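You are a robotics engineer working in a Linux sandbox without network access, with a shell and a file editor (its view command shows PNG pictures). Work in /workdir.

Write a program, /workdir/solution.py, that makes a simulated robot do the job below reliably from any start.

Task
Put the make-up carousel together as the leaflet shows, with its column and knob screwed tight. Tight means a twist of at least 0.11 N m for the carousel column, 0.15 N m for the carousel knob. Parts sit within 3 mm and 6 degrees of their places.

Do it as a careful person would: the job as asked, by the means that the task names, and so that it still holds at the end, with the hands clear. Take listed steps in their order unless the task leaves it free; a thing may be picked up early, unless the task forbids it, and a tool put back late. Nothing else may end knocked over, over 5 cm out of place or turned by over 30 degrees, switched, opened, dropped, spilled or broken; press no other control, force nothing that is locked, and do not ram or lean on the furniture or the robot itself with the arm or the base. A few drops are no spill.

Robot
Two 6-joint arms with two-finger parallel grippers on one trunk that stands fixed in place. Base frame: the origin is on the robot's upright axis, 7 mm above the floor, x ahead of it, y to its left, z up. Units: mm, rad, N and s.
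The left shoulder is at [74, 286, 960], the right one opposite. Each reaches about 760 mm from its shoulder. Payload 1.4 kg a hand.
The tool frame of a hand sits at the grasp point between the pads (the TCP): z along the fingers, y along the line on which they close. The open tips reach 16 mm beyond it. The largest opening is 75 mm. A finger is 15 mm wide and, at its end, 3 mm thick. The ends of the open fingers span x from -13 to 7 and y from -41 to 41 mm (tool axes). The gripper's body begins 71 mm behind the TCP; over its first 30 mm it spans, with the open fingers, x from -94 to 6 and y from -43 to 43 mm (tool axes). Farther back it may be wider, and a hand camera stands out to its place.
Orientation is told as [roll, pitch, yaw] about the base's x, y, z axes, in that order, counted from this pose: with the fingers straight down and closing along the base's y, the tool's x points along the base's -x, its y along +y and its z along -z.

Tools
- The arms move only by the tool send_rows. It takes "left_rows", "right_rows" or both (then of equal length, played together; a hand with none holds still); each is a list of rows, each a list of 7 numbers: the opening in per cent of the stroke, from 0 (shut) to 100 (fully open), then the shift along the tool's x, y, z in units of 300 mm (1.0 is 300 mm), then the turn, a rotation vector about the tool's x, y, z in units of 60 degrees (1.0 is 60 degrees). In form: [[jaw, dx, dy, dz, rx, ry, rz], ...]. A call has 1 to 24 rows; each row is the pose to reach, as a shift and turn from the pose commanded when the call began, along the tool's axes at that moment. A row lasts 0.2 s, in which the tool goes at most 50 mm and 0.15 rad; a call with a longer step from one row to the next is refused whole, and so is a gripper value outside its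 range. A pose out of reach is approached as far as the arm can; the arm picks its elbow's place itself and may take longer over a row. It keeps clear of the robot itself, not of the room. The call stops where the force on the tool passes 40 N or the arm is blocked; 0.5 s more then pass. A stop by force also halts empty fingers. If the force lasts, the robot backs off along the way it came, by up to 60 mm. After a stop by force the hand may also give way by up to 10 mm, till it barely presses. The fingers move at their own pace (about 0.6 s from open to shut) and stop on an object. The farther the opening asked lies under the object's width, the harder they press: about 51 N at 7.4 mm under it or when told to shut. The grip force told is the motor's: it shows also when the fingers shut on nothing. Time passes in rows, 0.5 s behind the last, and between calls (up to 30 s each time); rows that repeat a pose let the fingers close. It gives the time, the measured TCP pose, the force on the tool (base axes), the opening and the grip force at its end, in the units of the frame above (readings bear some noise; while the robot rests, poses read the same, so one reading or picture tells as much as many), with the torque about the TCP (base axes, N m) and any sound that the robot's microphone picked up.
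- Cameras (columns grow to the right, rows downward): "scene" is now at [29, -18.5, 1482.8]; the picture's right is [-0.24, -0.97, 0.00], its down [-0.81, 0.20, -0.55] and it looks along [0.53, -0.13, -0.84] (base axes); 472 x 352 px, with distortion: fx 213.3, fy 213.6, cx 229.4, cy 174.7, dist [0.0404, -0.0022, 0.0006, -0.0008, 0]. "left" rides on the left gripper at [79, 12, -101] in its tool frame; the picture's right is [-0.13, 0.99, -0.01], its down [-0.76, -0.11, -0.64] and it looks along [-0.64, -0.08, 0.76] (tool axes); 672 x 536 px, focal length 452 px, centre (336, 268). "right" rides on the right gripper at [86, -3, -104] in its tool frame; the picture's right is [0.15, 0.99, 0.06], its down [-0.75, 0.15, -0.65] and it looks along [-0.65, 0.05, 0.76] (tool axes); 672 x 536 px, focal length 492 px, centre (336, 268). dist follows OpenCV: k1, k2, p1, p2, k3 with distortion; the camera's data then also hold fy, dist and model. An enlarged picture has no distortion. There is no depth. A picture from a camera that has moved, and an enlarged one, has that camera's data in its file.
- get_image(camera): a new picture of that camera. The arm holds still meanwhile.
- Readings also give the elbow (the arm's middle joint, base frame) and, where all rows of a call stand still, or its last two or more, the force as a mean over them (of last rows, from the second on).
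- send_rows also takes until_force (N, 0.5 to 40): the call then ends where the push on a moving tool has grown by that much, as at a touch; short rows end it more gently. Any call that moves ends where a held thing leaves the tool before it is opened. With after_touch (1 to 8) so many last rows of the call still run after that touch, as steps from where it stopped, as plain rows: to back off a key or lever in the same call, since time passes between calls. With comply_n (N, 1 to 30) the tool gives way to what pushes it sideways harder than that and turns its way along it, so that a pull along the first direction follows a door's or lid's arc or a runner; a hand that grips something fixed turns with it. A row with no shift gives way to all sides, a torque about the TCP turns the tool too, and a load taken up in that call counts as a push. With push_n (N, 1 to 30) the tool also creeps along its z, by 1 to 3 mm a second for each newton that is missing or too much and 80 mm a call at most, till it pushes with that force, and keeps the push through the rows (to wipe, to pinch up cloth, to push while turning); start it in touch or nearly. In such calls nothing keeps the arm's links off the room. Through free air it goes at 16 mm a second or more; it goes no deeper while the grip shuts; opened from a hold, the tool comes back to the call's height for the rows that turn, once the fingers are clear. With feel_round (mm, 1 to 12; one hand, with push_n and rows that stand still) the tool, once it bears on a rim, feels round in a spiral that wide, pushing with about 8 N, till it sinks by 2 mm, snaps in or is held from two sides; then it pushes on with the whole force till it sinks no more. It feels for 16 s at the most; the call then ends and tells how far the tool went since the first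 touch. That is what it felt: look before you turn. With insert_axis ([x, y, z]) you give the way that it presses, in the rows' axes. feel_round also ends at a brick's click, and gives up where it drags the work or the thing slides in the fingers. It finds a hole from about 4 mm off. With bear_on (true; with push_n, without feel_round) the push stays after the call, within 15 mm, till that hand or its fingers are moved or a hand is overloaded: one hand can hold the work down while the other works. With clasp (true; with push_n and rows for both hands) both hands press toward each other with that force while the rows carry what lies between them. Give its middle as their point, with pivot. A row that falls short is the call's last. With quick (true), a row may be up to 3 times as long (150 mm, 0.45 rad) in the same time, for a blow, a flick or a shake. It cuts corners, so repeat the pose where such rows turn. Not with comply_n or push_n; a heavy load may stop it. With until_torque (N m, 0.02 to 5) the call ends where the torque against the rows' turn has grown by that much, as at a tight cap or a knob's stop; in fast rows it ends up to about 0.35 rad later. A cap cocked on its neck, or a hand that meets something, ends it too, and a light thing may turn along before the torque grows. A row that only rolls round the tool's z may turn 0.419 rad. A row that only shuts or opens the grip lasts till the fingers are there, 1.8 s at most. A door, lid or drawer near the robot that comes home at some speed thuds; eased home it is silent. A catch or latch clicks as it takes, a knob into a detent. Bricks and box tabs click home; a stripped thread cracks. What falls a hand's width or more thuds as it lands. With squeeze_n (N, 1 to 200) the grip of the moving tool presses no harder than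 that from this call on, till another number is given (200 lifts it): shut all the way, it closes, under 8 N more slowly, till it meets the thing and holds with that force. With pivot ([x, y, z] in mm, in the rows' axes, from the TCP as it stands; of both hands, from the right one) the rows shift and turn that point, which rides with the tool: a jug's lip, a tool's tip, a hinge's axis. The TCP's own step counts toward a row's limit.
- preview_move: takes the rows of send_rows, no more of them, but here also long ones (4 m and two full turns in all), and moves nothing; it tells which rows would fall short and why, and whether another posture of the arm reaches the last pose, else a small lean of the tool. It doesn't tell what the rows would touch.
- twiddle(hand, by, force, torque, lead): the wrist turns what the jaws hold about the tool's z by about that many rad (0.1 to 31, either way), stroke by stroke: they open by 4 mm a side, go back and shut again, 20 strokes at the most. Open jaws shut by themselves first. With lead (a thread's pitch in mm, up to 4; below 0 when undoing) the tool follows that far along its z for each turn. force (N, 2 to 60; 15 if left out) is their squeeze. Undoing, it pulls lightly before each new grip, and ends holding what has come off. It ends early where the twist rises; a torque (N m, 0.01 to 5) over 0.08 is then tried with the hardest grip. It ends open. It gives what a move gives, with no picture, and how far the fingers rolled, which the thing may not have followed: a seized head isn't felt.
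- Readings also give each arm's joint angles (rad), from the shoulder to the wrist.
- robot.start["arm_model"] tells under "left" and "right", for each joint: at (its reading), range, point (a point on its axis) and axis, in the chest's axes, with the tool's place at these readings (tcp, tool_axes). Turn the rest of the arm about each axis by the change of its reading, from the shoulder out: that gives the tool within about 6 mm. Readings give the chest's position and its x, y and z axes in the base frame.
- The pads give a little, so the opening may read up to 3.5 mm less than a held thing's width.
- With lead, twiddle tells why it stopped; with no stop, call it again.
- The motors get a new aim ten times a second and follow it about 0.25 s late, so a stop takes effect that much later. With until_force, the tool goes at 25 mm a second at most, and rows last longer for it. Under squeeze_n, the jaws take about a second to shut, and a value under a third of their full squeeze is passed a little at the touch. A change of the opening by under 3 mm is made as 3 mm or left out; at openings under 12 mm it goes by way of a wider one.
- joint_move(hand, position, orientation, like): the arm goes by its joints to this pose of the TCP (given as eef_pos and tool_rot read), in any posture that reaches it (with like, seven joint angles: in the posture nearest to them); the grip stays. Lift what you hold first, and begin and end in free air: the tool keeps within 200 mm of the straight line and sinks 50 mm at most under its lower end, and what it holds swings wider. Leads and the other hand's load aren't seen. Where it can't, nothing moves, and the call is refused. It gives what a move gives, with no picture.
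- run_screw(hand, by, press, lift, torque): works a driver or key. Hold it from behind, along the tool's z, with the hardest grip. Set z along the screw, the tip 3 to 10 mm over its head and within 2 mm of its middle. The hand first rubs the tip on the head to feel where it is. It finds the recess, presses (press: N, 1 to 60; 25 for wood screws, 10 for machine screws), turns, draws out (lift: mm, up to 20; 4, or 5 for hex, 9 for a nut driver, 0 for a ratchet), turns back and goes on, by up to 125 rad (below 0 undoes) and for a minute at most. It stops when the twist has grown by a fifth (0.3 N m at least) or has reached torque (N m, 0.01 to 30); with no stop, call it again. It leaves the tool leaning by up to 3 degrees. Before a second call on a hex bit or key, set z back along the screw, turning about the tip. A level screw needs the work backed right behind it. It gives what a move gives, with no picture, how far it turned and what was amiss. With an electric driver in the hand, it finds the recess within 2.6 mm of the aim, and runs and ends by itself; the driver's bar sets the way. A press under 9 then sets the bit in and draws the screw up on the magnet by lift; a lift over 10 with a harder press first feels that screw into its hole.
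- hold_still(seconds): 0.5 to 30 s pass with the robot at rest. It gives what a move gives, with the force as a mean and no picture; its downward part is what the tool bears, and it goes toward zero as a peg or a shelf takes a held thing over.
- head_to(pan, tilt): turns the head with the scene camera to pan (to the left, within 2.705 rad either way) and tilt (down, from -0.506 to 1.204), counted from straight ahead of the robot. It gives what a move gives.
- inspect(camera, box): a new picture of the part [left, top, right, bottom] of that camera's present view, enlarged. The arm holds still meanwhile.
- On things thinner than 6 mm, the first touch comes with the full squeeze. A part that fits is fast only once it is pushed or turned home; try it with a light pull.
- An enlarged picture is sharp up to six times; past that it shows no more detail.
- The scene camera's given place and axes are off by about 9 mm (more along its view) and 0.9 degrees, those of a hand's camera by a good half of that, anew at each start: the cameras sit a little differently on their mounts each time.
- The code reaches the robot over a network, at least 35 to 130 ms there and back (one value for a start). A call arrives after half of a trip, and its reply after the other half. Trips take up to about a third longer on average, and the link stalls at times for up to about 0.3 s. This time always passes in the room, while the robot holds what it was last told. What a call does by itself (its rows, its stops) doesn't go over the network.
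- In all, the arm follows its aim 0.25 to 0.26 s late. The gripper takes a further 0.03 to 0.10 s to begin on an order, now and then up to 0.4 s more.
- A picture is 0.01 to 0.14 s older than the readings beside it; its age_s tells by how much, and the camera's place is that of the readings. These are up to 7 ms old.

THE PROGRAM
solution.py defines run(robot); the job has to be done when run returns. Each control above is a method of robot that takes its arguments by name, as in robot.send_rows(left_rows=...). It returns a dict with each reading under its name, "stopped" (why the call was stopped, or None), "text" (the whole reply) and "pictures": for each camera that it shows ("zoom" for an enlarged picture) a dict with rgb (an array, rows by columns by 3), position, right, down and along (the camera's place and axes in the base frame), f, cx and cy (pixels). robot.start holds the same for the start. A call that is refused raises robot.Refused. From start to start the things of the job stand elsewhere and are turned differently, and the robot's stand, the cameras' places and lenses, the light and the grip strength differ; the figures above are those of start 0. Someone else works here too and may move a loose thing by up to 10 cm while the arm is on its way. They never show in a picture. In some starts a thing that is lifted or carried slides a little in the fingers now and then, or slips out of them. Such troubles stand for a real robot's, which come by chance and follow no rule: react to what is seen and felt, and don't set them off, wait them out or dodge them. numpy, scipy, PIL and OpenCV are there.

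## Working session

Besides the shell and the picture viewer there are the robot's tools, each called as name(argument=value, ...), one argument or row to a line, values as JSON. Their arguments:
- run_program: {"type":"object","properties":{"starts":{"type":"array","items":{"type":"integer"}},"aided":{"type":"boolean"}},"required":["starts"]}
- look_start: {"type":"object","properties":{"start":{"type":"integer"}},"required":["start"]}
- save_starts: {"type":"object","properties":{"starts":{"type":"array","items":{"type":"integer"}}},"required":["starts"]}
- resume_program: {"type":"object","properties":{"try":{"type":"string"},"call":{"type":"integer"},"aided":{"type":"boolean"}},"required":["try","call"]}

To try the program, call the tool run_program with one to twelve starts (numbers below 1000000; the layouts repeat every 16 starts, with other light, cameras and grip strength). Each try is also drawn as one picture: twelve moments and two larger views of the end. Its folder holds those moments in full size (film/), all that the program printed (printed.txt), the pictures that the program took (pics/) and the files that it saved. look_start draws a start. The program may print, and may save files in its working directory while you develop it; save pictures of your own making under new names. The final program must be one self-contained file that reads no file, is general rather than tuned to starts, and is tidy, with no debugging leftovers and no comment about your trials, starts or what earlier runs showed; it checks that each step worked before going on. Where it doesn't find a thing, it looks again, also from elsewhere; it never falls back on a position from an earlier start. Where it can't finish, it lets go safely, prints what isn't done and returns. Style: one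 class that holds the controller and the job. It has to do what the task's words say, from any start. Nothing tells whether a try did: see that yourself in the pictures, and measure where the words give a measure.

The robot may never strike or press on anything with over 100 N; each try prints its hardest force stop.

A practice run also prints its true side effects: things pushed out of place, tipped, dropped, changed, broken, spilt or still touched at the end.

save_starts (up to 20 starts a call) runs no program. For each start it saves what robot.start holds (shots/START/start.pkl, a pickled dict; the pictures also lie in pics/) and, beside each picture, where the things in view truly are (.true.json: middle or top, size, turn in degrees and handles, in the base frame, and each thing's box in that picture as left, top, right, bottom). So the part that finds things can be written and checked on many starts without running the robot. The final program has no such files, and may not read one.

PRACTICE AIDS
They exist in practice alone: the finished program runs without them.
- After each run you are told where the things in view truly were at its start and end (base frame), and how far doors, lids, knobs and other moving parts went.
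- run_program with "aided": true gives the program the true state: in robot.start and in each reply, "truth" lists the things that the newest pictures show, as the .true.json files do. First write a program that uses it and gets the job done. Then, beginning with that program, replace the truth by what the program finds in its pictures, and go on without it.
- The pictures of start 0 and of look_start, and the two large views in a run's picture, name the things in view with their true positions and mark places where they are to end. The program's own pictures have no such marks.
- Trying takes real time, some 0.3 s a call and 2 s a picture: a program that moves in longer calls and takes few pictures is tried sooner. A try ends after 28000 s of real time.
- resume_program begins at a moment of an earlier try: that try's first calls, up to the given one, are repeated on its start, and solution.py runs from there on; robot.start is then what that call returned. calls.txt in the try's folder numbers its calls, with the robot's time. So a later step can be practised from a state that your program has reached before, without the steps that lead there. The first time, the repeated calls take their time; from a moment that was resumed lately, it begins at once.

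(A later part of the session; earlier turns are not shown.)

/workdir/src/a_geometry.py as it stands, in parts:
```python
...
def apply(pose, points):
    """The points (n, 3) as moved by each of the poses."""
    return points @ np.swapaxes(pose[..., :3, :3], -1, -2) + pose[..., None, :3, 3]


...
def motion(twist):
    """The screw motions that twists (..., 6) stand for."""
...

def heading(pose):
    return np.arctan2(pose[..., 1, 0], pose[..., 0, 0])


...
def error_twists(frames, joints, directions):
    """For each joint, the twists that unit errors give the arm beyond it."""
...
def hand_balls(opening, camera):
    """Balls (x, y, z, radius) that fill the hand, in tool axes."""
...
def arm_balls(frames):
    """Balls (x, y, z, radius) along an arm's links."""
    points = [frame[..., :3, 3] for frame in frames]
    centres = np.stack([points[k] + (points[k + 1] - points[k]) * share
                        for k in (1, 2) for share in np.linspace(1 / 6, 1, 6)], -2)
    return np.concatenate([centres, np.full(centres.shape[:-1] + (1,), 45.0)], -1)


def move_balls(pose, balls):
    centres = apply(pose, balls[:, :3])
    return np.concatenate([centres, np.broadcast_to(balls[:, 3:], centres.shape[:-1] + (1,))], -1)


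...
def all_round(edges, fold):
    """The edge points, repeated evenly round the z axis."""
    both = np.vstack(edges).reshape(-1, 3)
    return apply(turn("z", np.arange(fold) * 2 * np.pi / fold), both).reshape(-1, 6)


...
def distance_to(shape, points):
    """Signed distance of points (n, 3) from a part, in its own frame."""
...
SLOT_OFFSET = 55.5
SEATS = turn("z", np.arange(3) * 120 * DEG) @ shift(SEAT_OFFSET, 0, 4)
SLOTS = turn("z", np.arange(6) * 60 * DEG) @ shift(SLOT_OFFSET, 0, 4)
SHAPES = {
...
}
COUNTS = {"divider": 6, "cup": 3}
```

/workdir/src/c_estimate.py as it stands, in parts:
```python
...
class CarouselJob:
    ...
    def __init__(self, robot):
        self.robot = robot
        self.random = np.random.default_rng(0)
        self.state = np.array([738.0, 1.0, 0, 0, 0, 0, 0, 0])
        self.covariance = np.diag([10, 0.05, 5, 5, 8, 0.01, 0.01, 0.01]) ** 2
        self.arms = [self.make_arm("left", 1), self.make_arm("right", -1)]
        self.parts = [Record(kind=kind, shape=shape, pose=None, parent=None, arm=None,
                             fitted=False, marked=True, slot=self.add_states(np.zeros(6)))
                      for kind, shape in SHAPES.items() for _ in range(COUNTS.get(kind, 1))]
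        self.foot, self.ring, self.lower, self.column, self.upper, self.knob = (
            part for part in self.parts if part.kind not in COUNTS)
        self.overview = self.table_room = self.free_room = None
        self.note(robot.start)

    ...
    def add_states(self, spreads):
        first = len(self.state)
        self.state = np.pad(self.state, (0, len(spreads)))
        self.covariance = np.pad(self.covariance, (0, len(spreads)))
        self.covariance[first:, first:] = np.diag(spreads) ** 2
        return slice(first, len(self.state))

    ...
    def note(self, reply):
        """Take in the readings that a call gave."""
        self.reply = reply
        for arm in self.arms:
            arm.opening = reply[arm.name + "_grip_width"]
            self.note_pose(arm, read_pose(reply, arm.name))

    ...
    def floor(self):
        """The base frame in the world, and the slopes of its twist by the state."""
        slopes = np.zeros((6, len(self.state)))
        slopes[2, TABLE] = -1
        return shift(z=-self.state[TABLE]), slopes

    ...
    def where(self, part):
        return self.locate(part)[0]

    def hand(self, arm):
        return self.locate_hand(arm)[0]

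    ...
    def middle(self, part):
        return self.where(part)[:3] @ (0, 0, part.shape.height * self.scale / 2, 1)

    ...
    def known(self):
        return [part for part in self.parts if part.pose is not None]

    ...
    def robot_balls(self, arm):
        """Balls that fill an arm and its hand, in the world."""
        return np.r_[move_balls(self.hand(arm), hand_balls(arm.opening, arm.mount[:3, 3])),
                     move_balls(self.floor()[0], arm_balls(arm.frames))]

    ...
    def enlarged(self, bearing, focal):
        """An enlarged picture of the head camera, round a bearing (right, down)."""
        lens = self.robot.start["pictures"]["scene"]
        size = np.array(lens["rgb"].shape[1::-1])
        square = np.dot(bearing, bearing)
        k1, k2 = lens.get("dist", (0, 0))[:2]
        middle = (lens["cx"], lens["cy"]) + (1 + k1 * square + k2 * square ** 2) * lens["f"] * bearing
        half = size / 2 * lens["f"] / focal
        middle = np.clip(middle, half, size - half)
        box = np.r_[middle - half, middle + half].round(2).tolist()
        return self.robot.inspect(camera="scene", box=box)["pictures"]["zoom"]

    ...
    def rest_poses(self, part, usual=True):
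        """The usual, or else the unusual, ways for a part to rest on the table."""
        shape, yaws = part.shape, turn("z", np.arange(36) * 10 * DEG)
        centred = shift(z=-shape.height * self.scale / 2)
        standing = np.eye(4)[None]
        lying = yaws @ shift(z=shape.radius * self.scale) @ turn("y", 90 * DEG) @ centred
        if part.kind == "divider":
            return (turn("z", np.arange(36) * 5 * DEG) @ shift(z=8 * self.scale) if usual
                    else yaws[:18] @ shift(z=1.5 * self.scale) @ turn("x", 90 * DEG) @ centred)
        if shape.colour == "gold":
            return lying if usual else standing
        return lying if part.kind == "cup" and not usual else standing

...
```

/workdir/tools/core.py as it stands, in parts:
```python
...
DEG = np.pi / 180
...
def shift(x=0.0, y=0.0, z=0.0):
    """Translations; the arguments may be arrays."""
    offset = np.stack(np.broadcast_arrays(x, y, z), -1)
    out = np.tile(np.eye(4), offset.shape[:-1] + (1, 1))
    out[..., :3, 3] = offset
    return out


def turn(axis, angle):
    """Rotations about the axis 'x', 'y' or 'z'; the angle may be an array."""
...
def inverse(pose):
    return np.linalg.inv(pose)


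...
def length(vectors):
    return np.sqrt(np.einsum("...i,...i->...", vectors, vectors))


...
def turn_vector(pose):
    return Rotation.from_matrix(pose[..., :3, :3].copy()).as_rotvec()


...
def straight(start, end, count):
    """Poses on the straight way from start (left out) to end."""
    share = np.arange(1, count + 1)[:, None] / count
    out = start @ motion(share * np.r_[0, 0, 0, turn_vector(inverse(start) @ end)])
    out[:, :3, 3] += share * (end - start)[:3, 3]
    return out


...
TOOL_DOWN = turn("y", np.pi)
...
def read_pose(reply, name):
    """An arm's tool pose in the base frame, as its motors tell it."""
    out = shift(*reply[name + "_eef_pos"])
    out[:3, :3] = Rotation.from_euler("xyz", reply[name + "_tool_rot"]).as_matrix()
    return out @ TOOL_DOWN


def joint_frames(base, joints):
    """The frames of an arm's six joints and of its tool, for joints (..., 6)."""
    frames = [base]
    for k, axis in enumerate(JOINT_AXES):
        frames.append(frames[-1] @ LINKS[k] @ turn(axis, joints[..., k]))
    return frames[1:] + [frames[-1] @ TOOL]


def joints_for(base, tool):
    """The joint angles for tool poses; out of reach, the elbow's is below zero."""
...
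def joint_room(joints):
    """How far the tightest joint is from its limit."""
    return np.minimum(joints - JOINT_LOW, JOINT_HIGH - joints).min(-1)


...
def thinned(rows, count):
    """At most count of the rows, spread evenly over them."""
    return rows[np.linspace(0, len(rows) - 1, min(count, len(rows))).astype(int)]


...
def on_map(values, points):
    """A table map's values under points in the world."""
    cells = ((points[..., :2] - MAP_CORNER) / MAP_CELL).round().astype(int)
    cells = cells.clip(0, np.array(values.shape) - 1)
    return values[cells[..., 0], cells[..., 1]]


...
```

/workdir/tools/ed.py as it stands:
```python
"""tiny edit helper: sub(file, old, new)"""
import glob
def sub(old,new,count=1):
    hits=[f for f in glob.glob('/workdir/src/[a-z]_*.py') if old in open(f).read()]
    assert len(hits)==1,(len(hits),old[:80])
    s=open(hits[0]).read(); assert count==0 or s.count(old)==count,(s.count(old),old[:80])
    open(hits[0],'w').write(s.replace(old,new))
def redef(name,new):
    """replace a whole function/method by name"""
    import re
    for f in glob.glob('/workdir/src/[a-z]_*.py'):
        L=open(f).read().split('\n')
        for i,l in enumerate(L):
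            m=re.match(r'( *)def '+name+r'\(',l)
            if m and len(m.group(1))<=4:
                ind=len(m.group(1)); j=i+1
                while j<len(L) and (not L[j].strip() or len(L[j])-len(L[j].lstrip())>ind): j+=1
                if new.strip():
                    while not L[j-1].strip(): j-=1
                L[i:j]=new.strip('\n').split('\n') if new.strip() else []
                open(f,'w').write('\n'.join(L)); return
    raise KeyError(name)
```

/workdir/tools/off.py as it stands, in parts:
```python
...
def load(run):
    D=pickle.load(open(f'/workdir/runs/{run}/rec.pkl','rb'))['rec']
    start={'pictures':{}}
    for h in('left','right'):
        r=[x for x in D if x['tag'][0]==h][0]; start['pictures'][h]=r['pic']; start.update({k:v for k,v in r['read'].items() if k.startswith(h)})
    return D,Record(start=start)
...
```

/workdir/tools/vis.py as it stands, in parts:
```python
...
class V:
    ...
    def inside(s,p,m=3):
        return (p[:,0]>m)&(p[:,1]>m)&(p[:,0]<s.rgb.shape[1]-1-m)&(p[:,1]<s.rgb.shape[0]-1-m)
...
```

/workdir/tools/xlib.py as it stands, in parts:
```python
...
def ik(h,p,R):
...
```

```bash
cd /workdir && cat tools/xlib.py | head -60 && cat > solution.py <<'E'
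import sys; sys.path.insert(0,'/workdir/tools')
from core import *
import pickle
def run(robot):
    base=shift(60,-300,960); rng=np.random.default_rng(int(abs(robot.start['right_eef_pos'][0])*10)); L=[]
    S=Record(aim=read_pose(robot.start,'right'),read=None)
    fk=lambda q: joint_frames(base,np.array(q))[-1]; ik=lambda T: joints_for(base,T)
    def play(poses):
        way=[];last=S.aim
        for pose in poses:
            st=inverse(last)@pose
            way+=list(straight(last,pose,int(max(length(st[:3,3])/40,length(turn_vector(st))/.13))+1)); last=pose
        for f in range(0,len(way),24):
            st=inverse(S.aim)@np.array(way[f:f+24])
            r=robot.send_rows(right_rows=np.c_[np.full(len(st),100.),st[:,:3,3]/300,turn_vector(st)/(60*DEG)].tolist())
            S.aim=way[f:f+24][-1]; S.read=read_pose(r,'right')
    for rep in range(6):
      for v in 'ABCDEFGH':
        while 1:
            G=shift(rng.uniform(380,480),rng.uniform(-350,-200),rng.uniform(860,900))@turn('z',rng.uniform(-1,1))@TOOL_DOWN@turn('y',-rng.uniform(0,.6))
            if joint_room(ik(G))>.1 and joint_room(ik(shift(z=40)@G))>.05: break
        play([shift(z=40)@G]); play(straight(S.aim,G,3)); g=ik(G); E=[]
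        for it in range(7):
            E.append(np.r_[(S.read-G)[:3,3],turn_vector(S.read@inverse(G)),ik(S.aim)-ik(S.read)])
            if it==6: break
            a,r=ik(S.aim),ik(S.read); e=g-r; d=(G-S.read)[:3,3]
            if v=='A': play([fk(a+e)])
            if v=='B': play([fk(a+.55*e)])
            if v=='C': play(straight(S.aim,fk(a+e),3))
            if v=='D': play(straight(S.aim,fk(g+np.array([4,7,6,5,5,4])*1e-3*np.clip(e/.003,-1,1)),3))
            if v=='E': play([shift(*d)@S.aim])
            if v=='F':
                c=a+(.5*e if it else 0); b=np.array([4,8,7,6,6,5])*1e-3
                play([fk(c+b*k) for k in (2,-1.6,1.3,-1,.8,-.6,0)])
            if v=='G': play(straight(S.aim,shift(*d)@S.aim,3))
            if v=='H': play([shift(*d*.55)@S.aim])
        L.append((v,np.array(E)))
    pickle.dump(L,open('L.pkl','wb'))
E
```

```text
"""experiment helpers"""
import numpy as np, pickle
from scipy.spatial.transform import Rotation as Rot
np.set_printoptions(precision=2,suppress=True,linewidth=160)
D=np.diag([-1.,1,-1])
def rx(a): return Rot.from_rotvec([a,0,0]).as_matrix()
def ry(a): return Rot.from_rotvec([0,a,0]).as_matrix()
def rz(a): return Rot.from_rotvec([0,0,a]).as_matrix()
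def ori(yaw,tilt=0,roll=0,spin=0):
    "degrees; tilt>0: fingers point away along heading"
    y,t,r,s=np.radians([yaw,tilt,roll,spin])
    return rz(y)@ry(-t)@rx(r)@rz(s)@D
BASE={'left':np.array([60,300,960.]),'right':np.array([60,-300,960.])}
def ik(h,p,R):
    W=p-R@np.array([44,0,166.6])-BASE[h]
    a=np.arctan2(W[1],W[0]); 
    Rl=rz(-a)@R; z=Rl[:,2]
    side=np.arcsin(z[1]); pitch=np.arctan2(z[0],-z[2])
    r=np.hypot(W[0],W[1])-20-74*np.sin(pitch); hh=W[2]+74*np.cos(pitch)
    d=np.hypot(r,hh)
    c=(264**2+252.3**2-d*d)/(2*264*252.3)
    if abs(c)>1: return None
    el=np.arccos(c)
    up=np.arctan2(hh,r)+np.arccos((264**2+d*d-252.3**2)/(2*264*d))
    fore=up-(np.pi-el)
    R5=ry(-pitch)@rx(side)@D
    M=R5.T@Rl; roll=np.arctan2(M[1,0],M[0,0])
    return np.array([a,np.pi/2-up,np.pi-el+0.2402,fore+np.pi/2-pitch-0.2402,side,roll])
LO=np.array([-2.5,-1.53,0.45,-1.53,-1.53,-2.05]);HI=np.array([2.5,2.05,3.05,1.53,1.53,2.05])
def ok(h,p,R,m=0.05):
    q=ik(h,np.array(p,float),R)
    return q is not None and np.all(q>LO+m) and np.all(q<HI-m)
class X:
    def __init__(s,robot):
        s.robot=robot; s.r=robot.start; s.f=open('log.txt','w'); s.rec=[]
        s.cmd={h:s.pose(h) for h in BASE}; s.jaw={h:100 for h in BASE}; s.n=0
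    def log(s,*a): print(*a,file=s.f,flush=True)
    def pose(s,h): return np.array(s.r[h+'_eef_pos']), Rot.from_euler('xyz',s.r[h+'_tool_rot']).as_matrix()@D
    def go(s,h,p=None,R=None,jaw=None,step=35,extra=0,**kw):
        cp,cR=s.cmd[h]
        p=cp if p is None else np.array(p,float); R=cR if R is None else R
        if jaw is not None: s.jaw[h]=jaw
        d=cR.T@(p-cp); w=Rot.from_matrix(cR.T@R).as_rotvec()
        n=int(max(np.linalg.norm(d)/step,np.linalg.norm(w)/.13))+1
        if n+extra>24:
            s.go(h,(cp+p)/2,cR@Rot.from_rotvec(w/2).as_matrix(),step=step,**kw)
            if s.r['stopped']: return s.r
            return s.go(h,p,R,step=step,extra=extra,**kw)
        rows=[[s.jaw[h],*(d*min(k/n,1)/300),*(w*min(k/n,1)/(np.pi/3))] for k in range(1,n+1+extra)]
        s.r=s.robot.send_rows(**{h+'_rows':[[float(x) for x in q] for q in rows]},**kw)
        s.cmd[h]=(p,R)
        if s.r['stopped']:
            s.log('STOP',s.r['stopped']); s.cmd[h]=s.pose(h)
        return s.r
    def jm(s,h,p,R):
        s.r=s.robot.joint_move(hand=h,position=[float(x) for x in p],orientation=[float(x) for x in Rot.from_matrix(R@D).as_euler('xyz')])
        s.cmd[h]=(np.array(p,float),R)
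    def park(s):
        for h,g in(('left',1),('right',-1)):
            s.go(h,[170,g*560,1000],ori(g*65))
```

run_program(
  starts=[3,21,40],
  aided=true,
)

```text
start 3: the program ran to its end; ended at 452 s after 384 calls; force stops 0; side effects: none; picture: runs/010_start3/film.png
truly, at the start (base frame, mm): carousel foot middle [509.0, -73.0, 769.0], turned 44.0 degrees; ball ring middle [504.0, -256.0, 751.0], turned -180.0 degrees; lower carousel tier middle [590.0, 285.0, 769.0], turned -83.0 degrees; carousel divider middle [364.0, -214.0, 778.0], turned 0.0 degrees; carousel divider middle [378.0, -235.0, 778.0], turned -179.0 degrees; carousel divider middle [360.0, -260.0, 778.0], turned -177.0 degrees; carousel divider middle [361.0, -286.0, 778.0], turned -5.0 degrees; carousel divider middle [368.0, -344.0, 778.0], turned -177.0 degrees; carousel divider middle [372.0, -379.0, 778.0], turned 172.0 degrees; upper carousel tier middle [708.0, -316.0, 755.0], turned -25.0 degrees; brush cup middle [374.0, 274.0, 775.0], turned 3.0 degrees; brush cup middle [450.0, 119.0, 775.0], turned 42.0 degrees; brush cup middle [439.0, 359.0, 775.0], turned -117.0 degrees; carousel column middle [693.0, 6.0, 760.0], turned 86.0 degrees; carousel knob middle [392.0, 96.0, 759.0], turned -12.0 degrees; divider holder middle [379.0, -284.0, 756.0], turned -89.0 degrees
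truly, at the end (base frame, mm): carousel foot middle [509.0, -73.0, 769.0], turned 44.0 degrees; ball ring middle [504.0, -256.0, 751.0], turned -180.0 degrees; lower carousel tier middle [590.0, 285.0, 769.0], turned -83.0 degrees; carousel divider middle [364.0, -214.0, 778.0], turned 0.0 degrees; carousel divider middle [378.0, -235.0, 778.0], turned -179.0 degrees; carousel divider middle [360.0, -260.0, 778.0], turned -177.0 degrees; carousel divider middle [361.0, -286.0, 778.0], turned -5.0 degrees; carousel divider middle [368.0, -344.0, 778.0], turned -177.0 degrees; carousel divider middle [372.0, -379.0, 778.0], turned 172.0 degrees; upper carousel tier middle [708.0, -316.0, 755.0], turned -25.0 degrees; brush cup middle [374.0, 274.0, 775.0], turned 3.0 degrees; brush cup middle [450.0, 119.0, 775.0], turned 42.0 degrees; brush cup middle [439.0, 359.0, 775.0], turned -117.0 degrees; carousel column middle [693.0, 6.0, 760.0], turned 86.0 degrees; carousel knob middle [392.0, 96.0, 759.0], turned -12.0 degrees; divider holder middle [379.0, -284.0, 756.0], turned -89.0 degrees

start 21: the program ran to its end; ended at 473 s after 384 calls; force stops 0; side effects: none; picture: runs/010_start21/film.png
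truly, at the start (base frame, mm): carousel foot middle [524.0, 145.0, 764.0], turned -95.0 degrees; ball ring middle [410.0, 78.0, 745.0], turned -147.0 degrees; lower carousel tier middle [571.0, 388.0, 764.0], turned 5.0 degrees; carousel divider middle [444.0, -117.0, 773.0], turned 9.0 degrees; carousel divider middle [437.0, -163.0, 773.0], turned 178.0 degrees; carousel divider middle [455.0, -184.0, 773.0], turned -171.0 degrees; carousel divider middle [437.0, -206.0, 773.0], turned -178.0 degrees; carousel divider middle [465.0, -252.0, 773.0], turned -171.0 degrees; carousel divider middle [446.0, -271.0, 773.0], turned -172.0 degrees; upper carousel tier middle [644.0, -82.0, 750.0], turned 176.0 degrees; brush cup middle [695.0, 95.0, 770.0], turned 24.0 degrees; brush cup middle [371.0, 197.0, 770.0], turned -68.0 degrees; brush cup middle [416.0, 265.0, 770.0], turned -59.0 degrees; carousel column middle [682.0, 214.0, 755.0], turned 141.0 degrees; carousel knob middle [516.0, -42.0, 754.0], turned 7.0 degrees; pink gift box right front ear middle [539.0, -543.0, 741.0], turned to -0.0 degrees (shut 90.0, open 0.0)
truly, at the end (base frame, mm): carousel foot middle [524.0, 145.0, 764.0], turned -95.0 degrees; ball ring middle [410.0, 78.0, 745.0], turned -147.0 degrees; lower carousel tier middle [571.0, 388.0, 764.0], turned 5.0 degrees; carousel divider middle [444.0, -117.0, 773.0], turned 9.0 degrees; carousel divider middle [437.0, -163.0, 773.0], turned 178.0 degrees; carousel divider middle [455.0, -184.0, 773.0], turned -171.0 degrees; carousel divider middle [437.0, -206.0, 773.0], turned -178.0 degrees; carousel divider middle [465.0, -252.0, 773.0], turned -171.0 degrees; carousel divider middle [446.0, -271.0, 773.0], turned -172.0 degrees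; upper carousel tier middle [644.0, -82.0, 750.0], turned 176.0 degrees; brush cup middle [695.0, 95.0, 770.0], turned 24.0 degrees; brush cup middle [371.0, 197.0, 770.0], turned -68.0 degrees; brush cup middle [416.0, 265.0, 770.0], turned -59.0 degrees; carousel column middle [682.0, 214.0, 755.0], turned 141.0 degrees; carousel knob middle [516.0, -42.0, 754.0], turned 7.0 degrees; divider holder middle [457.0, -201.0, 751.0], turned -81.0 degrees
truly, parts that move: pink gift box right front ear turns from 90 (shut) to 0 (open) degrees: -0 at the start, -0 to -0 on the way, -0 at the end

start 40: the program ran to its end; ended at 443 s after 384 calls; force stops 0; side effects: none; picture: runs/010_start40/film.png
truly, at the start (base frame, mm): carousel foot middle [535.0, -48.0, 757.0], turned 153.0 degrees; ball ring middle [454.0, 227.0, 739.0], turned 164.0 degrees; lower carousel tier middle [653.0, 287.0, 757.0], turned 32.0 degrees; carousel divider middle [454.0, -218.0, 767.0], turned -157.0 degrees; carousel divider middle [455.0, -250.0, 767.0], turned -170.0 degrees; carousel divider middle [464.0, -280.0, 767.0], turned -168.0 degrees; carousel divider middle [492.0, -337.0, 767.0], turned -172.0 degrees; carousel divider middle [508.0, -370.0, 767.0], turned -170.0 degrees; carousel divider middle [508.0, -395.0, 767.0], turned 15.0 degrees; upper carousel tier middle [659.0, -256.0, 743.0], turned -153.0 degrees; brush cup middle [704.0, 31.0, 764.0], turned 142.0 degrees; brush cup middle [521.0, 311.0, 764.0], turned -112.0 degrees; brush cup middle [423.0, 344.0, 764.0], turned 166.0 degrees; carousel column middle [403.0, -81.0, 748.0], turned 105.0 degrees; carousel knob middle [656.0, -46.0, 747.0], turned 87.0 degrees; boxed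 mascara middle [392.0, -512.0, 744.0], turned 41.0 degrees
truly, at the end (base frame, mm): carousel foot middle [535.0, -48.0, 757.0], turned 153.0 degrees; ball ring middle [454.0, 227.0, 739.0], turned 164.0 degrees; lower carousel tier middle [653.0, 287.0, 757.0], turned 32.0 degrees; carousel divider middle [454.0, -218.0, 767.0], turned -157.0 degrees; carousel divider middle [455.0, -250.0, 767.0], turned -170.0 degrees; carousel divider middle [464.0, -280.0, 767.0], turned -168.0 degrees; carousel divider middle [492.0, -337.0, 767.0], turned -172.0 degrees; carousel divider middle [508.0, -370.0, 767.0], turned -170.0 degrees; carousel divider middle [508.0, -395.0, 767.0], turned 15.0 degrees; upper carousel tier middle [659.0, -256.0, 743.0], turned -153.0 degrees; brush cup middle [704.0, 31.0, 764.0], turned 142.0 degrees; brush cup middle [521.0, 311.0, 764.0], turned -112.0 degrees; brush cup middle [423.0, 344.0, 764.0], turned 166.0 degrees; carousel column middle [403.0, -81.0, 748.0], turned 105.0 degrees; carousel knob middle [656.0, -46.0, 747.0], turned 87.0 degrees; divider holder middle [485.0, -311.0, 744.0], turned -75.0 degrees
```

```bash
cd /workdir && cat > tmp/st.py <<'E'
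import pickle,numpy as np,glob
np.set_printoptions(precision=2,suppress=True,linewidth=200)
L=sum([pickle.load(open(f,'rb')) for f in glob.glob('runs/010_*/L.pkl')],[])
for v in 'ABCDEFGH':
    E=np.array([e for w,e in L if w==v]); h=np.hypot(E[...,0],E[...,1])
    print(v,'h',np.sqrt((h**2).mean(0)),'z',np.sqrt((E[...,2]**2).mean(0))[[0,1,2,6]],'rot',np.sqrt((E[...,3:6]**2).sum(2).mean(0))[[0,1,6]]*1e3,'P<.5',(np.minimum.accumulate(h,1)<.5).mean(0)[[1,2,4,6]])
E=np.array([e for w,e in L]); print(E[:,0].mean(0)*np.r_[1,1,1,[1e3]*9],E[:,0].std(0)*np.r_[1,1,1,[1e3]*9])
E
python tmp/st.py
```

```text
A h [1.44 0.79 0.84 0.81 0.9  0.82 0.91] z [2.57 0.86 1.29 0.6 ] rot [8.29 4.86 4.59] P<.5 [0.33 0.39 0.61 0.67]
B h [1.5  1.22 0.71 0.89 0.79 0.73 0.72] z [2.95 1.19 0.88 0.84] rot [7.64 6.44 4.43] P<.5 [0.28 0.61 0.72 0.78]
C h [1.41 1.02 1.2  0.99 0.83 0.91 0.82] z [2.39 1.7  1.52 0.91] rot [6.87 5.65 4.  ] P<.5 [0.33 0.44 0.61 0.83]
D h [1.36 0.86 1.04 1.13 0.76 0.84 0.81] z [2.68 1.16 0.64 0.66] rot [6.99 4.46 3.41] P<.5 [0.44 0.44 0.67 0.78]
E h [1.46 0.88 0.66 0.75 0.82 0.76 0.86] z [2.56 0.73 0.78 0.79] rot [7.34 6.31 5.51] P<.5 [0.5  0.72 0.89 0.89]
F h [1.93 1.16 0.89 0.93 1.04 0.92 0.9 ] z [2.55 0.86 0.83 0.7 ] rot [8.37 3.56 3.8 ] P<.5 [0.28 0.44 0.67 0.83]
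G h [1.54 0.85 0.91 0.81 0.68 0.8  0.62] z [2.73 0.81 1.23 0.46] rot [7.88 6.75 5.81] P<.5 [0.39 0.56 0.89 0.94]
H h [1.74 0.74 0.6  0.43 0.52 0.49 0.51] z [2.75 1.11 0.76 0.86] rot [8.16 7.18 6.12] P<.5 [0.44 0.78 1.   1.  ]
[ 0.78  0.3   2.5   0.85 -4.76  0.37 -0.33  4.49  3.78 -3.11  0.56 -0.08] [0.92 0.93 0.89 3.62 2.75 3.91 2.4  3.58 5.92 4.97 3.94 3.64]
```

```bash
cd /workdir
cat > tmp/e.py <<'E'
import sys; sys.path.insert(0,'tools')
from ed import *
sub('''        self.parts = [Record(kind=kind, shape=shape, pose=None, parent=None, arm=None,
                             fitted=False, marked=True, slot=self.add_states(np.zeros(6)))
''','''        self.parts = [Record(slot=self.add_states(np.zeros(6)), kind=kind, shape=shape, pose=None,
                             parent=None, arm=None, fitted=False, marked=True)
''')
sub('''        self.overview = self.table_room = self.free_room = None
''','''        self.lens = robot.start["pictures"]["scene"]
        self.overview = self.table_room = self.free_room = self.spot = None
''')
sub('''        lens = self.robot.start["pictures"]["scene"]
''','''        lens = self.lens
''')
sub('''from scipy.spatial.transform import Rotation
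''','''from scipy.spatial.distance import cdist
from scipy.spatial.transform import Rotation
''')
sub('''def heading(pose):''','''def spins(count):
    """So many even turns about the z axis."""
    return turn("z", np.arange(count) * 2 * np.pi / count)


def heading(pose):''')
sub('''apply(turn("z", np.arange(fold) * 2 * np.pi / fold), both)''','apply(spins(fold), both)')
sub('''turn("z", np.arange(3) * 120 * DEG) @''','spins(3) @')
sub('''turn("z", np.arange(6) * 60 * DEG) @''','spins(6) @')
sub('''part.shape, turn("z", np.arange(36) * 10 * DEG)''','part.shape, spins(36)')
sub('''COUNTS = {"divider": 6, "cup": 3}
''','''COUNTS = {"divider": 6, "cup": 3}


def make_grip(contacts, width, opening, squeeze, pad=(-1.5, 10), fold=24, steepest=(-30, 50)):
    """The ways to take a part.

    The pad's point (tool x and z) comes to one of the contacts, whose y axis is
    the line of closing, turned in fold ways round the part. The hand may lean
    about that line within the steepest tilts, in degrees.
    """
    tilts = np.arange(steepest[0], steepest[1] + 1, 10) * DEG
    return Record(contacts=np.reshape(contacts, (-1, 1, 4, 4)), width=width, opening=opening,
                  squeeze=squeeze, spins=spins(fold),
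                  hands=TOOL_DOWN @ turn("y", -tilts) @ shift(-pad[0], 0, -pad[1]))


GRIPS = {
    "foot": make_grip(shift(z=30), 16, 40, 30),
    "ring": make_grip(shift(z=7), 48, 66, 12, pad=(1.5, 12.5), steepest=(-10, 50)),
    "lower tier": make_grip(shift(z=18) @ turn("z", 90 * DEG), 54, 70, 30, fold=6),
    "divider": make_grip(shift(z=35), 3, 15, 20, fold=2),
    "column": make_grip(shift(z=[24, 52, 81]), 27, 46, 25, pad=(0, 9), steepest=(-130, 140)),
    "upper tier": make_grip(spins(24)[:8, None] @ shift(0, 72.5, 14) @ spins(2), 3, 18, 40,
                            pad=(0, 10), fold=3),
    "knob": make_grip(shift(z=30), 27, 46, 25, pad=(0, 9), steepest=(-130, 140)),
    "cup": make_grip(shift(z=45), 40, 58, 8, steepest=(-130, 140)),
}
''')
E
python tmp/e.py
cat > src/d_motion.py <<'E'

    # ------------------------------------------------------------ planning

    def other(self, arm):
        return self.arms[arm is self.arms[0]]

    def held(self, arm):
        return next((part for part in self.known() if part.arm is arm), None)

    def scaled(self, poses):
        """Poses within a part of scale 1, for the parts' true size."""
        out = poses.copy()
        out[..., :3, 3] *= self.scale
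        return out

    def rough_arm(self, arm):
        """An arm's base in the world and its joints' offsets, which are enough to plan by."""
        errors, twist = self.state[arm.error_slot], np.zeros(6)
        for error, (joint, component, spread) in zip(errors[JOINT_ERRORS.size:], BUILD_ERRORS):
            twist[component] += error * spread * (joint == 0)
        offsets = (errors[:JOINT_ERRORS.size].reshape(6, -1) * JOINT_ERRORS)[:, 0]
        return self.floor()[0] @ arm.base @ motion(twist), offsets

    def joints_at(self, arm, poses):
        """Roughly what the joints would read with the hand at poses in the world."""
        base, offsets = self.rough_arm(arm)
        return joints_for(base, poses) - offsets

    def reading_for(self, arm, pose):
        """The tool pose that the motors would tell with the hand at a pose in the world."""
        read = joint_frames(arm.base, self.joints_at(arm, pose).clip(JOINT_LOW, JOINT_HIGH))[-1]
        for _ in range(3):
            joints = joints_for(arm.base, read).clip(JOINT_LOW, JOINT_HIGH)
            twists = error_twists(joint_frames(arm.base, joints), joints, arm.directions)
            there = Record(**{**vars(arm), "read": read, "twists": twists})
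            read = read @ inverse(self.hand(there)) @ pose
        return read

    def gaps(self, arm, balls, ignored=None):
        """How far each of an arm's balls is from all else, up to some centimetres."""
        points, radii = balls[..., :3].reshape(-1, 3), balls[..., 3].ravel()
        foreign = np.hypot(on_map(self.free_room, points),
                           np.maximum(points[:, 2] - FOREIGN_HEIGHT, 0))
        distance = np.min([points[:, 2], foreign, length(points[:, :2]) - TRUNK_RADIUS], 0)
        for part in self.known():
            if part.arm is not arm and part is not ignored:
                reach = np.hypot(part.shape.radius, part.shape.height / 2) + 70
                near = length(points - self.middle(part)) < reach + radii
                distance[near] = np.minimum(distance[near], self.distance(part, points[near]))
        others = self.robot_balls(self.other(arm))
        others = np.r_[others[:40:7], others[others[:, 3] > 10]]
        near = ((points > others[:, :3].min(0) - 150) & (points < others[:, :3].max(0) + 150)).all(1)
        distance[near] = np.minimum(distance[near], (cdist(points[near], others[:, :3])
                                                     - others[:, 3]).min(1) - ARMS_APART)
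        return (distance - radii).reshape(balls.shape[:-1])

    def moving_balls(self, arm, opening):
        """Balls round a hand, with more to spare away from its tips, in tool axes."""
        balls = hand_balls(opening, arm.mount[:3, 3])
        balls[:, 3] += np.clip(-balls[:, 2] / 20, 0, 3)
        return balls

    def pose_costs(self, arm, poses, opening, ignored=None, rise=RISE):
        """How awkward each hand pose is, with the way up from it; infinite if impossible."""
        shape, poses = poses.shape[:-2], poses.reshape(-1, 4, 4)
        balls = self.moving_balls(arm, opening)
        costs = np.full(len(poses), np.inf)
        good = np.flatnonzero(joint_room(self.joints_at(arm, poses)) > JOINT_SPARE)
        good = good[(poses[good, 2, :3] @ balls[:, :3].T + poses[good, 2, 3:] > balls[:, 3]).all(1)]
        for some in np.array_split(good, 1 + len(good) // 500):
            ways = np.array([backed_off(poses[some], share * rise) for share in (0, 0.4, 1)])
            room = joint_room(self.joints_at(arm, ways)).min(0)
            gaps = self.gaps(arm, move_balls(ways, balls), ignored).min(0)
            cost = (1 + poses[some, 2, 2] + 4 * poses[some, 2, 1] ** 2
                    + 3 * np.maximum(0.3 - room, 0)
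                    + 0.02 * length(np.maximum(np.minimum(2 * balls[:, 3], 10) - gaps, 0)))
            costs[some] = np.where((room > JOINT_SPARE) & (gaps.min(1) > 0), cost, np.inf)
        return costs.reshape(shape)

    def grips(self, part):
        """The hand's poses on a part, in the part's frame, by way and by spin."""
        grip = GRIPS[part.kind]
        ways = (self.scaled(grip.contacts) @ grip.hands).reshape(-1, 4, 4)
        balls = move_balls(ways, self.moving_balls(self.arms[0], self.opening_for(part)))
        gaps = self.scale * distance_to(part.shape, balls[..., :3].reshape(-1, 3) / self.scale)
        return grip.spins @ ways[(gaps.reshape(len(ways), -1) > balls[..., 3]).all(1), None]

    def opening_for(self, part):
        return min(GRIPS[part.kind].opening * self.scale, STROKE)

    def grip_costs(self, part, poses, grips):
        """The costs of grips on a part at some poses, by arm, pose, way and spin."""
        return np.array([self.pose_costs(arm, poses[:, None, None] @ grips,
                                         self.opening_for(part), part) for arm in self.arms])

    def clear_way(self, arm, goal):
        """Joint angles along a way to the goal's that keeps the arm and its load clear."""
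        base, offsets = self.rough_arm(arm)
        balls, load = self.moving_balls(arm, max(arm.opening, arm.jaw)), self.held(arm)
        if load:
            skin = np.r_[thinned(np.vstack(load.shape.pieces), 90), load.shape.inside[:20]]
            balls = np.r_[balls, np.c_[apply(load.pose, skin * self.scale), np.full(len(skin), 2)]]
        share = np.linspace(0, 1, 33)[:, None]
        direct = arm.joints + (goal - arm.joints) * share ** 2 * (3 - 2 * share)
        best, best_spare = None, -np.inf
        for effort in range(120):
            detour = 0.1 * min(effort, effort % 9) * LIFTING
            detour = detour + self.random.normal(size=6) * 0.05 * (effort // 9)
            way = (direct + detour * np.sin(np.pi * share)).clip(JOINT_LOW + 0.03, JOINT_HIGH - 0.03)
            frames = joint_frames(base, way + offsets)
            gaps = self.gaps(arm, np.concatenate(
                [move_balls(frames[-1], balls), arm_balls(frames)], 1)).min(1)
            wanted = np.minimum(gaps[0] + 80 * share, gaps[-1] + 80 * (1 - share)).clip(None, 25)
            spare = (gaps - wanted.ravel()).min()
            if spare > best_spare:
                best, best_spare = way, spare
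            if spare > -2:
                break
        if best_spare < -18:
            raise RuntimeError(f"the {arm.name} arm has no clear way")
        return best

    # ------------------------------------------------------------ moving

    def play(self, arm, poses, **options):
        """Send the tool through poses, given as its motors would read them."""
        way = [arm.aim]
        for pose in poses:
            step = inverse(way[-1]) @ pose
            rows = max(length(step[:3, 3]) / 48, length(turn_vector(step)) / 0.145)
            way += list(straight(way[-1], pose, int(rows) + 1))
        for first in range(1, len(way), 24):
            some = np.array(way[first:first + 24])
            steps = inverse(arm.aim) @ some
            rows = np.c_[np.full(len(some), min(100 * arm.jaw / STROKE, 100)),
                         steps[:, :3, 3] / 300, turn_vector(steps) / (60 * DEG)]
            self.note(self.robot.send_rows(**{arm.name + "_rows": rows.tolist()}, **options))
            arm.aim = arm.read if self.reply["stopped"] else some[-1]
            if self.reply["stopped"]:
                raise RuntimeError(f"the {arm.name} arm was stopped: {self.reply['stopped']}")

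    def set_jaw(self, arm, opening, squeeze=200):
        arm.jaw = opening
        self.play(arm, [arm.aim], squeeze_n=squeeze)

    def travel(self, arm, pose):
        """Take the hand to a pose by a clear way, starting and ending gently."""
        goal = self.reading_for(arm, pose)
        way = self.clear_way(arm, joints_for(arm.base, goal))
        poses = joint_frames(arm.base, way)[-1]
        steps = inverse(poses[:-1]) @ poses[1:]
        rows = np.r_[0, np.cumsum(np.maximum(length(steps[:, :3, 3]) / 44,
                                             length(turn_vector(steps)) / 0.135))]
        count = np.arange(1, int(rows[-1]) + 4)
        done = np.cumsum(np.minimum(count, count[::-1]).clip(None, 3))
        joints = np.transpose([np.interp(done / done[-1] * rows[-1], rows, each) for each in way.T])
        self.play(arm, [*joint_frames(arm.base, joints[:-1])[-1], goal])

    def move(self, arm, pose, pace=15):
        """Go straight to a pose, by pace mm a row, allowing for the lag that the arm has now."""
        goal = self.reading_for(arm, pose) @ inverse(arm.read) @ arm.aim
        self.play(arm, straight(arm.aim, goal, int(length((goal - arm.aim)[:3, 3]) / pace) + 1))

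    def settle(self, arm, pose, tolerance=1.0, point=None):
        """Nudge the hand till a point that goes with it (the TCP if none) is in place."""
        goal = self.reading_for(arm, pose)
        local = np.r_[0, 0, 0, 1] if point is None else inverse(pose) @ np.r_[point, 1]
        for _ in range(10):
            miss = (goal - arm.read)[:3] @ local
            if length(turn_vector(inverse(goal) @ arm.read)) > 0.016:
                self.play(arm, straight(arm.aim, goal @ inverse(arm.read) @ arm.aim, 2))
            elif length(miss * (1, 1, 0.4)) > tolerance:
                self.play(arm, [shift(*miss * np.clip(length(miss) / 5, 0.55, 0.9)) @ arm.aim])
            else:
                break

    def park(self, arm):
        pose = (self.floor()[0] @ shift(170, 560 * arm.side, 1000)
                @ turn("z", 65 * DEG * arm.side) @ TOOL_DOWN)
        if length((pose - self.hand(arm))[:3, 3]) > 40:
            self.travel(arm, pose)
E
grep -n "left_eef_pos\|right_eef_pos" -h shots/*/start.txt 2>/dev/null | head -3; python - <<'E'
import pickle,glob,numpy as np
for s in range(16):
    try: d=pickle.load(open(f'/workdir/shots/{s}/start.pkl','rb'))
    except Exception as e: print(s,e); continue
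    print(s,d['left_eef_pos'],d['right_eef_pos'],d['head pan, tilt'] if 'head pan, tilt' in d else [k for k in d if 'head' in k])
E
```

```text
0 [268.9, 50.6, 952.4] [202.3, -520.0, 992.1] [-0.243, 0.99]
1 [314.9, 351.7, 950.9] [191.4, -624.8, 954.9] [-0.379, 0.798]
2 [308.2, 377.6, 962.4] [303.8, -251.5, 996.1] [-0.098, 0.88]
3 [290.6, 417.7, 962.3] [310.2, -244.8, 1021.8] [-0.136, 0.96]
4 [329.4, 520.3, 949.4] [324.4, -526.4, 949.3] [0.251, 1.033]
5 [315.4, 537.2, 956.9] [269.5, -451.7, 977.3] [0.03, 1.025]
6 [323.6, 80.0, 950.2] [240.5, -488.3, 1018.1] [0.195, 1.124]
7 [308.4, 379.5, 958.0] [293.4, -262.7, 1032.0] [-0.258, 0.997]
8 [286.3, 423.8, 976.0] [283.2, -570.3, 951.1] [0.115, 0.902]
9 [271.1, 38.4, 955.8] [342.5, -240.8, 1006.6] [-0.042, 1.018]
10 [306.8, 129.4, 954.0] [306.6, -550.2, 953.7] [0.094, 0.883]
11 [290.5, 415.2, 956.5] [347.9, -269.4, 958.3] [0.058, 0.976]
12 [299.5, 393.6, 949.8] [246.3, -594.6, 952.4] [-0.209, 0.998]
13 [304.2, 392.4, 960.1] [269.4, -286.7, 961.5] [-0.332, 0.986]
14 [342.8, 196.8, 948.1] [279.9, -436.3, 1004.7] [0.192, 1.007]
15 [302.4, 387.0, 959.8] [197.5, -523.3, 965.3] [-0.202, 0.941]
```

View /workdir/tmp/maps.png

```text
The path /workdir/tmp/maps.png does not exist. Please provide a valid path.
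```

```bash
cd /workdir && sed -i "s/start={'pictures':{}}/start={'pictures':{'scene':None}}/" tools/off.py && python tmp/p1.py 2>&1 | tail -20
```

```text
1 spot [474 -56] [546. 481.] block ['column', 'cup', 'cup'] foo 0.2 rin 0.0 low inf div 0.0 div 0.0 div 0.2 div 0.0 div 0.2 div 0.0 col 0.0 upp 0.1 kno 0.5 cup 0.1 cup 0.1 cup 0.1 0.3s
2 spot [450 -96] [556. 440.] block ['knob'] foo 0.0 rin 0.0 low inf div 0.0 div 0.0 div 0.0 div 0.0 div 0.0 div 0.0 col 0.0 upp 0.0 kno 0.0 cup 0.0 cup 0.2 cup 0.1 0.3s
3 spot [418 -64] [511. 429.] block [] foo 0.1 rin 0.0 low 0.1 div 0.1 div 0.1 div 0.0 div 0.0 div 0.0 div 0.0 col inf upp 0.4 kno 0.1 cup 0.0 cup 0.0 cup 0.0 0.3s
4 spot [442  64] [449. 528.] block ['ring', 'knob'] foo 0.1 rin 0.0 low 0.0 div 0.0 div 0.0 div 0.0 div 0.0 div 0.0 div 0.0 col 0.0 upp 0.4 kno 0.0 cup 0.0 cup 0.0 cup 0.0 0.3s
6 spot [426  -8] [478. 468.] block [] foo 0.1 rin 0.5 low 0.1 div 0.0 div 0.0 div 0.1 div 0.0 div 0.1 div 0.0 col 0.1 upp 0.2 kno 0.0 cup 0.0 cup 0.0 cup 0.0 0.3s
7 spot [450 -96] [556. 440.] block ['ring', 'column'] foo 0.2 rin 0.0 low 0.2 div 0.0 div 0.1 div 0.2 div 0.0 div 0.2 div 0.0 col 0.0 upp 0.0 kno 0.0 cup 0.0 cup 0.0 cup 0.1 0.4s
8 spot [410 -48] [494. 431.] block ['column'] foo 0.1 rin 0.0 low 0.2 div 0.0 div 0.0 div 0.0 div 0.0 div 0.0 div 0.0 col 0.0 upp 0.1 kno inf cup 0.0 cup 0.0 cup 0.5 0.4s
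9 spot [ 394 -112] [530. 383.] block ['column', 'knob'] foo 0.1 rin 0.0 low 0.1 div 0.0 div 0.0 div 0.0 div 0.0 div 0.0 div 0.0 col 0.0 upp 0.0 kno 0.0 cup 0.0 cup 0.0 cup 0.0 0.4s
10 spot [442 -48] [517. 458.] block [] foo 0.1 rin 0.0 low 0.1 div 0.1 div 0.1 div 0.2 div 0.1 div 0.0 div 0.3 col 0.0 upp inf kno inf cup 0.0 cup 0.0 cup 0.1 0.4s
11 spot [490 -32] [543. 507.] block ['ring', 'knob'] foo 0.4 rin 0.0 low 0.2 div 0.0 div 0.0 div 0.0 div 0.1 div 0.0 col inf upp 0.2 kno 0.0 cup 0.0 cup 0.0 cup 0.3 0.3s
12 spot [ 402 -120] [542. 386.] block [] foo 0.1 rin 0.3 low 0.2 div 0.2 div 0.2 div 0.1 div 0.0 div 0.0 div 0.0 col 0.0 upp 0.0 kno inf cup 0.0 cup 0.0 cup 0.0 0.4s
14 spot [418  72] [424. 516.] block ['ring'] foo 0.0 rin 0.0 low 0.0 div 0.1 div 0.0 div 0.0 div 0.0 div 0.0 div 0.2 col 0.0 upp 0.4 kno 0.1 cup 0.0 cup 0.0 cup 0.0 0.4s
```

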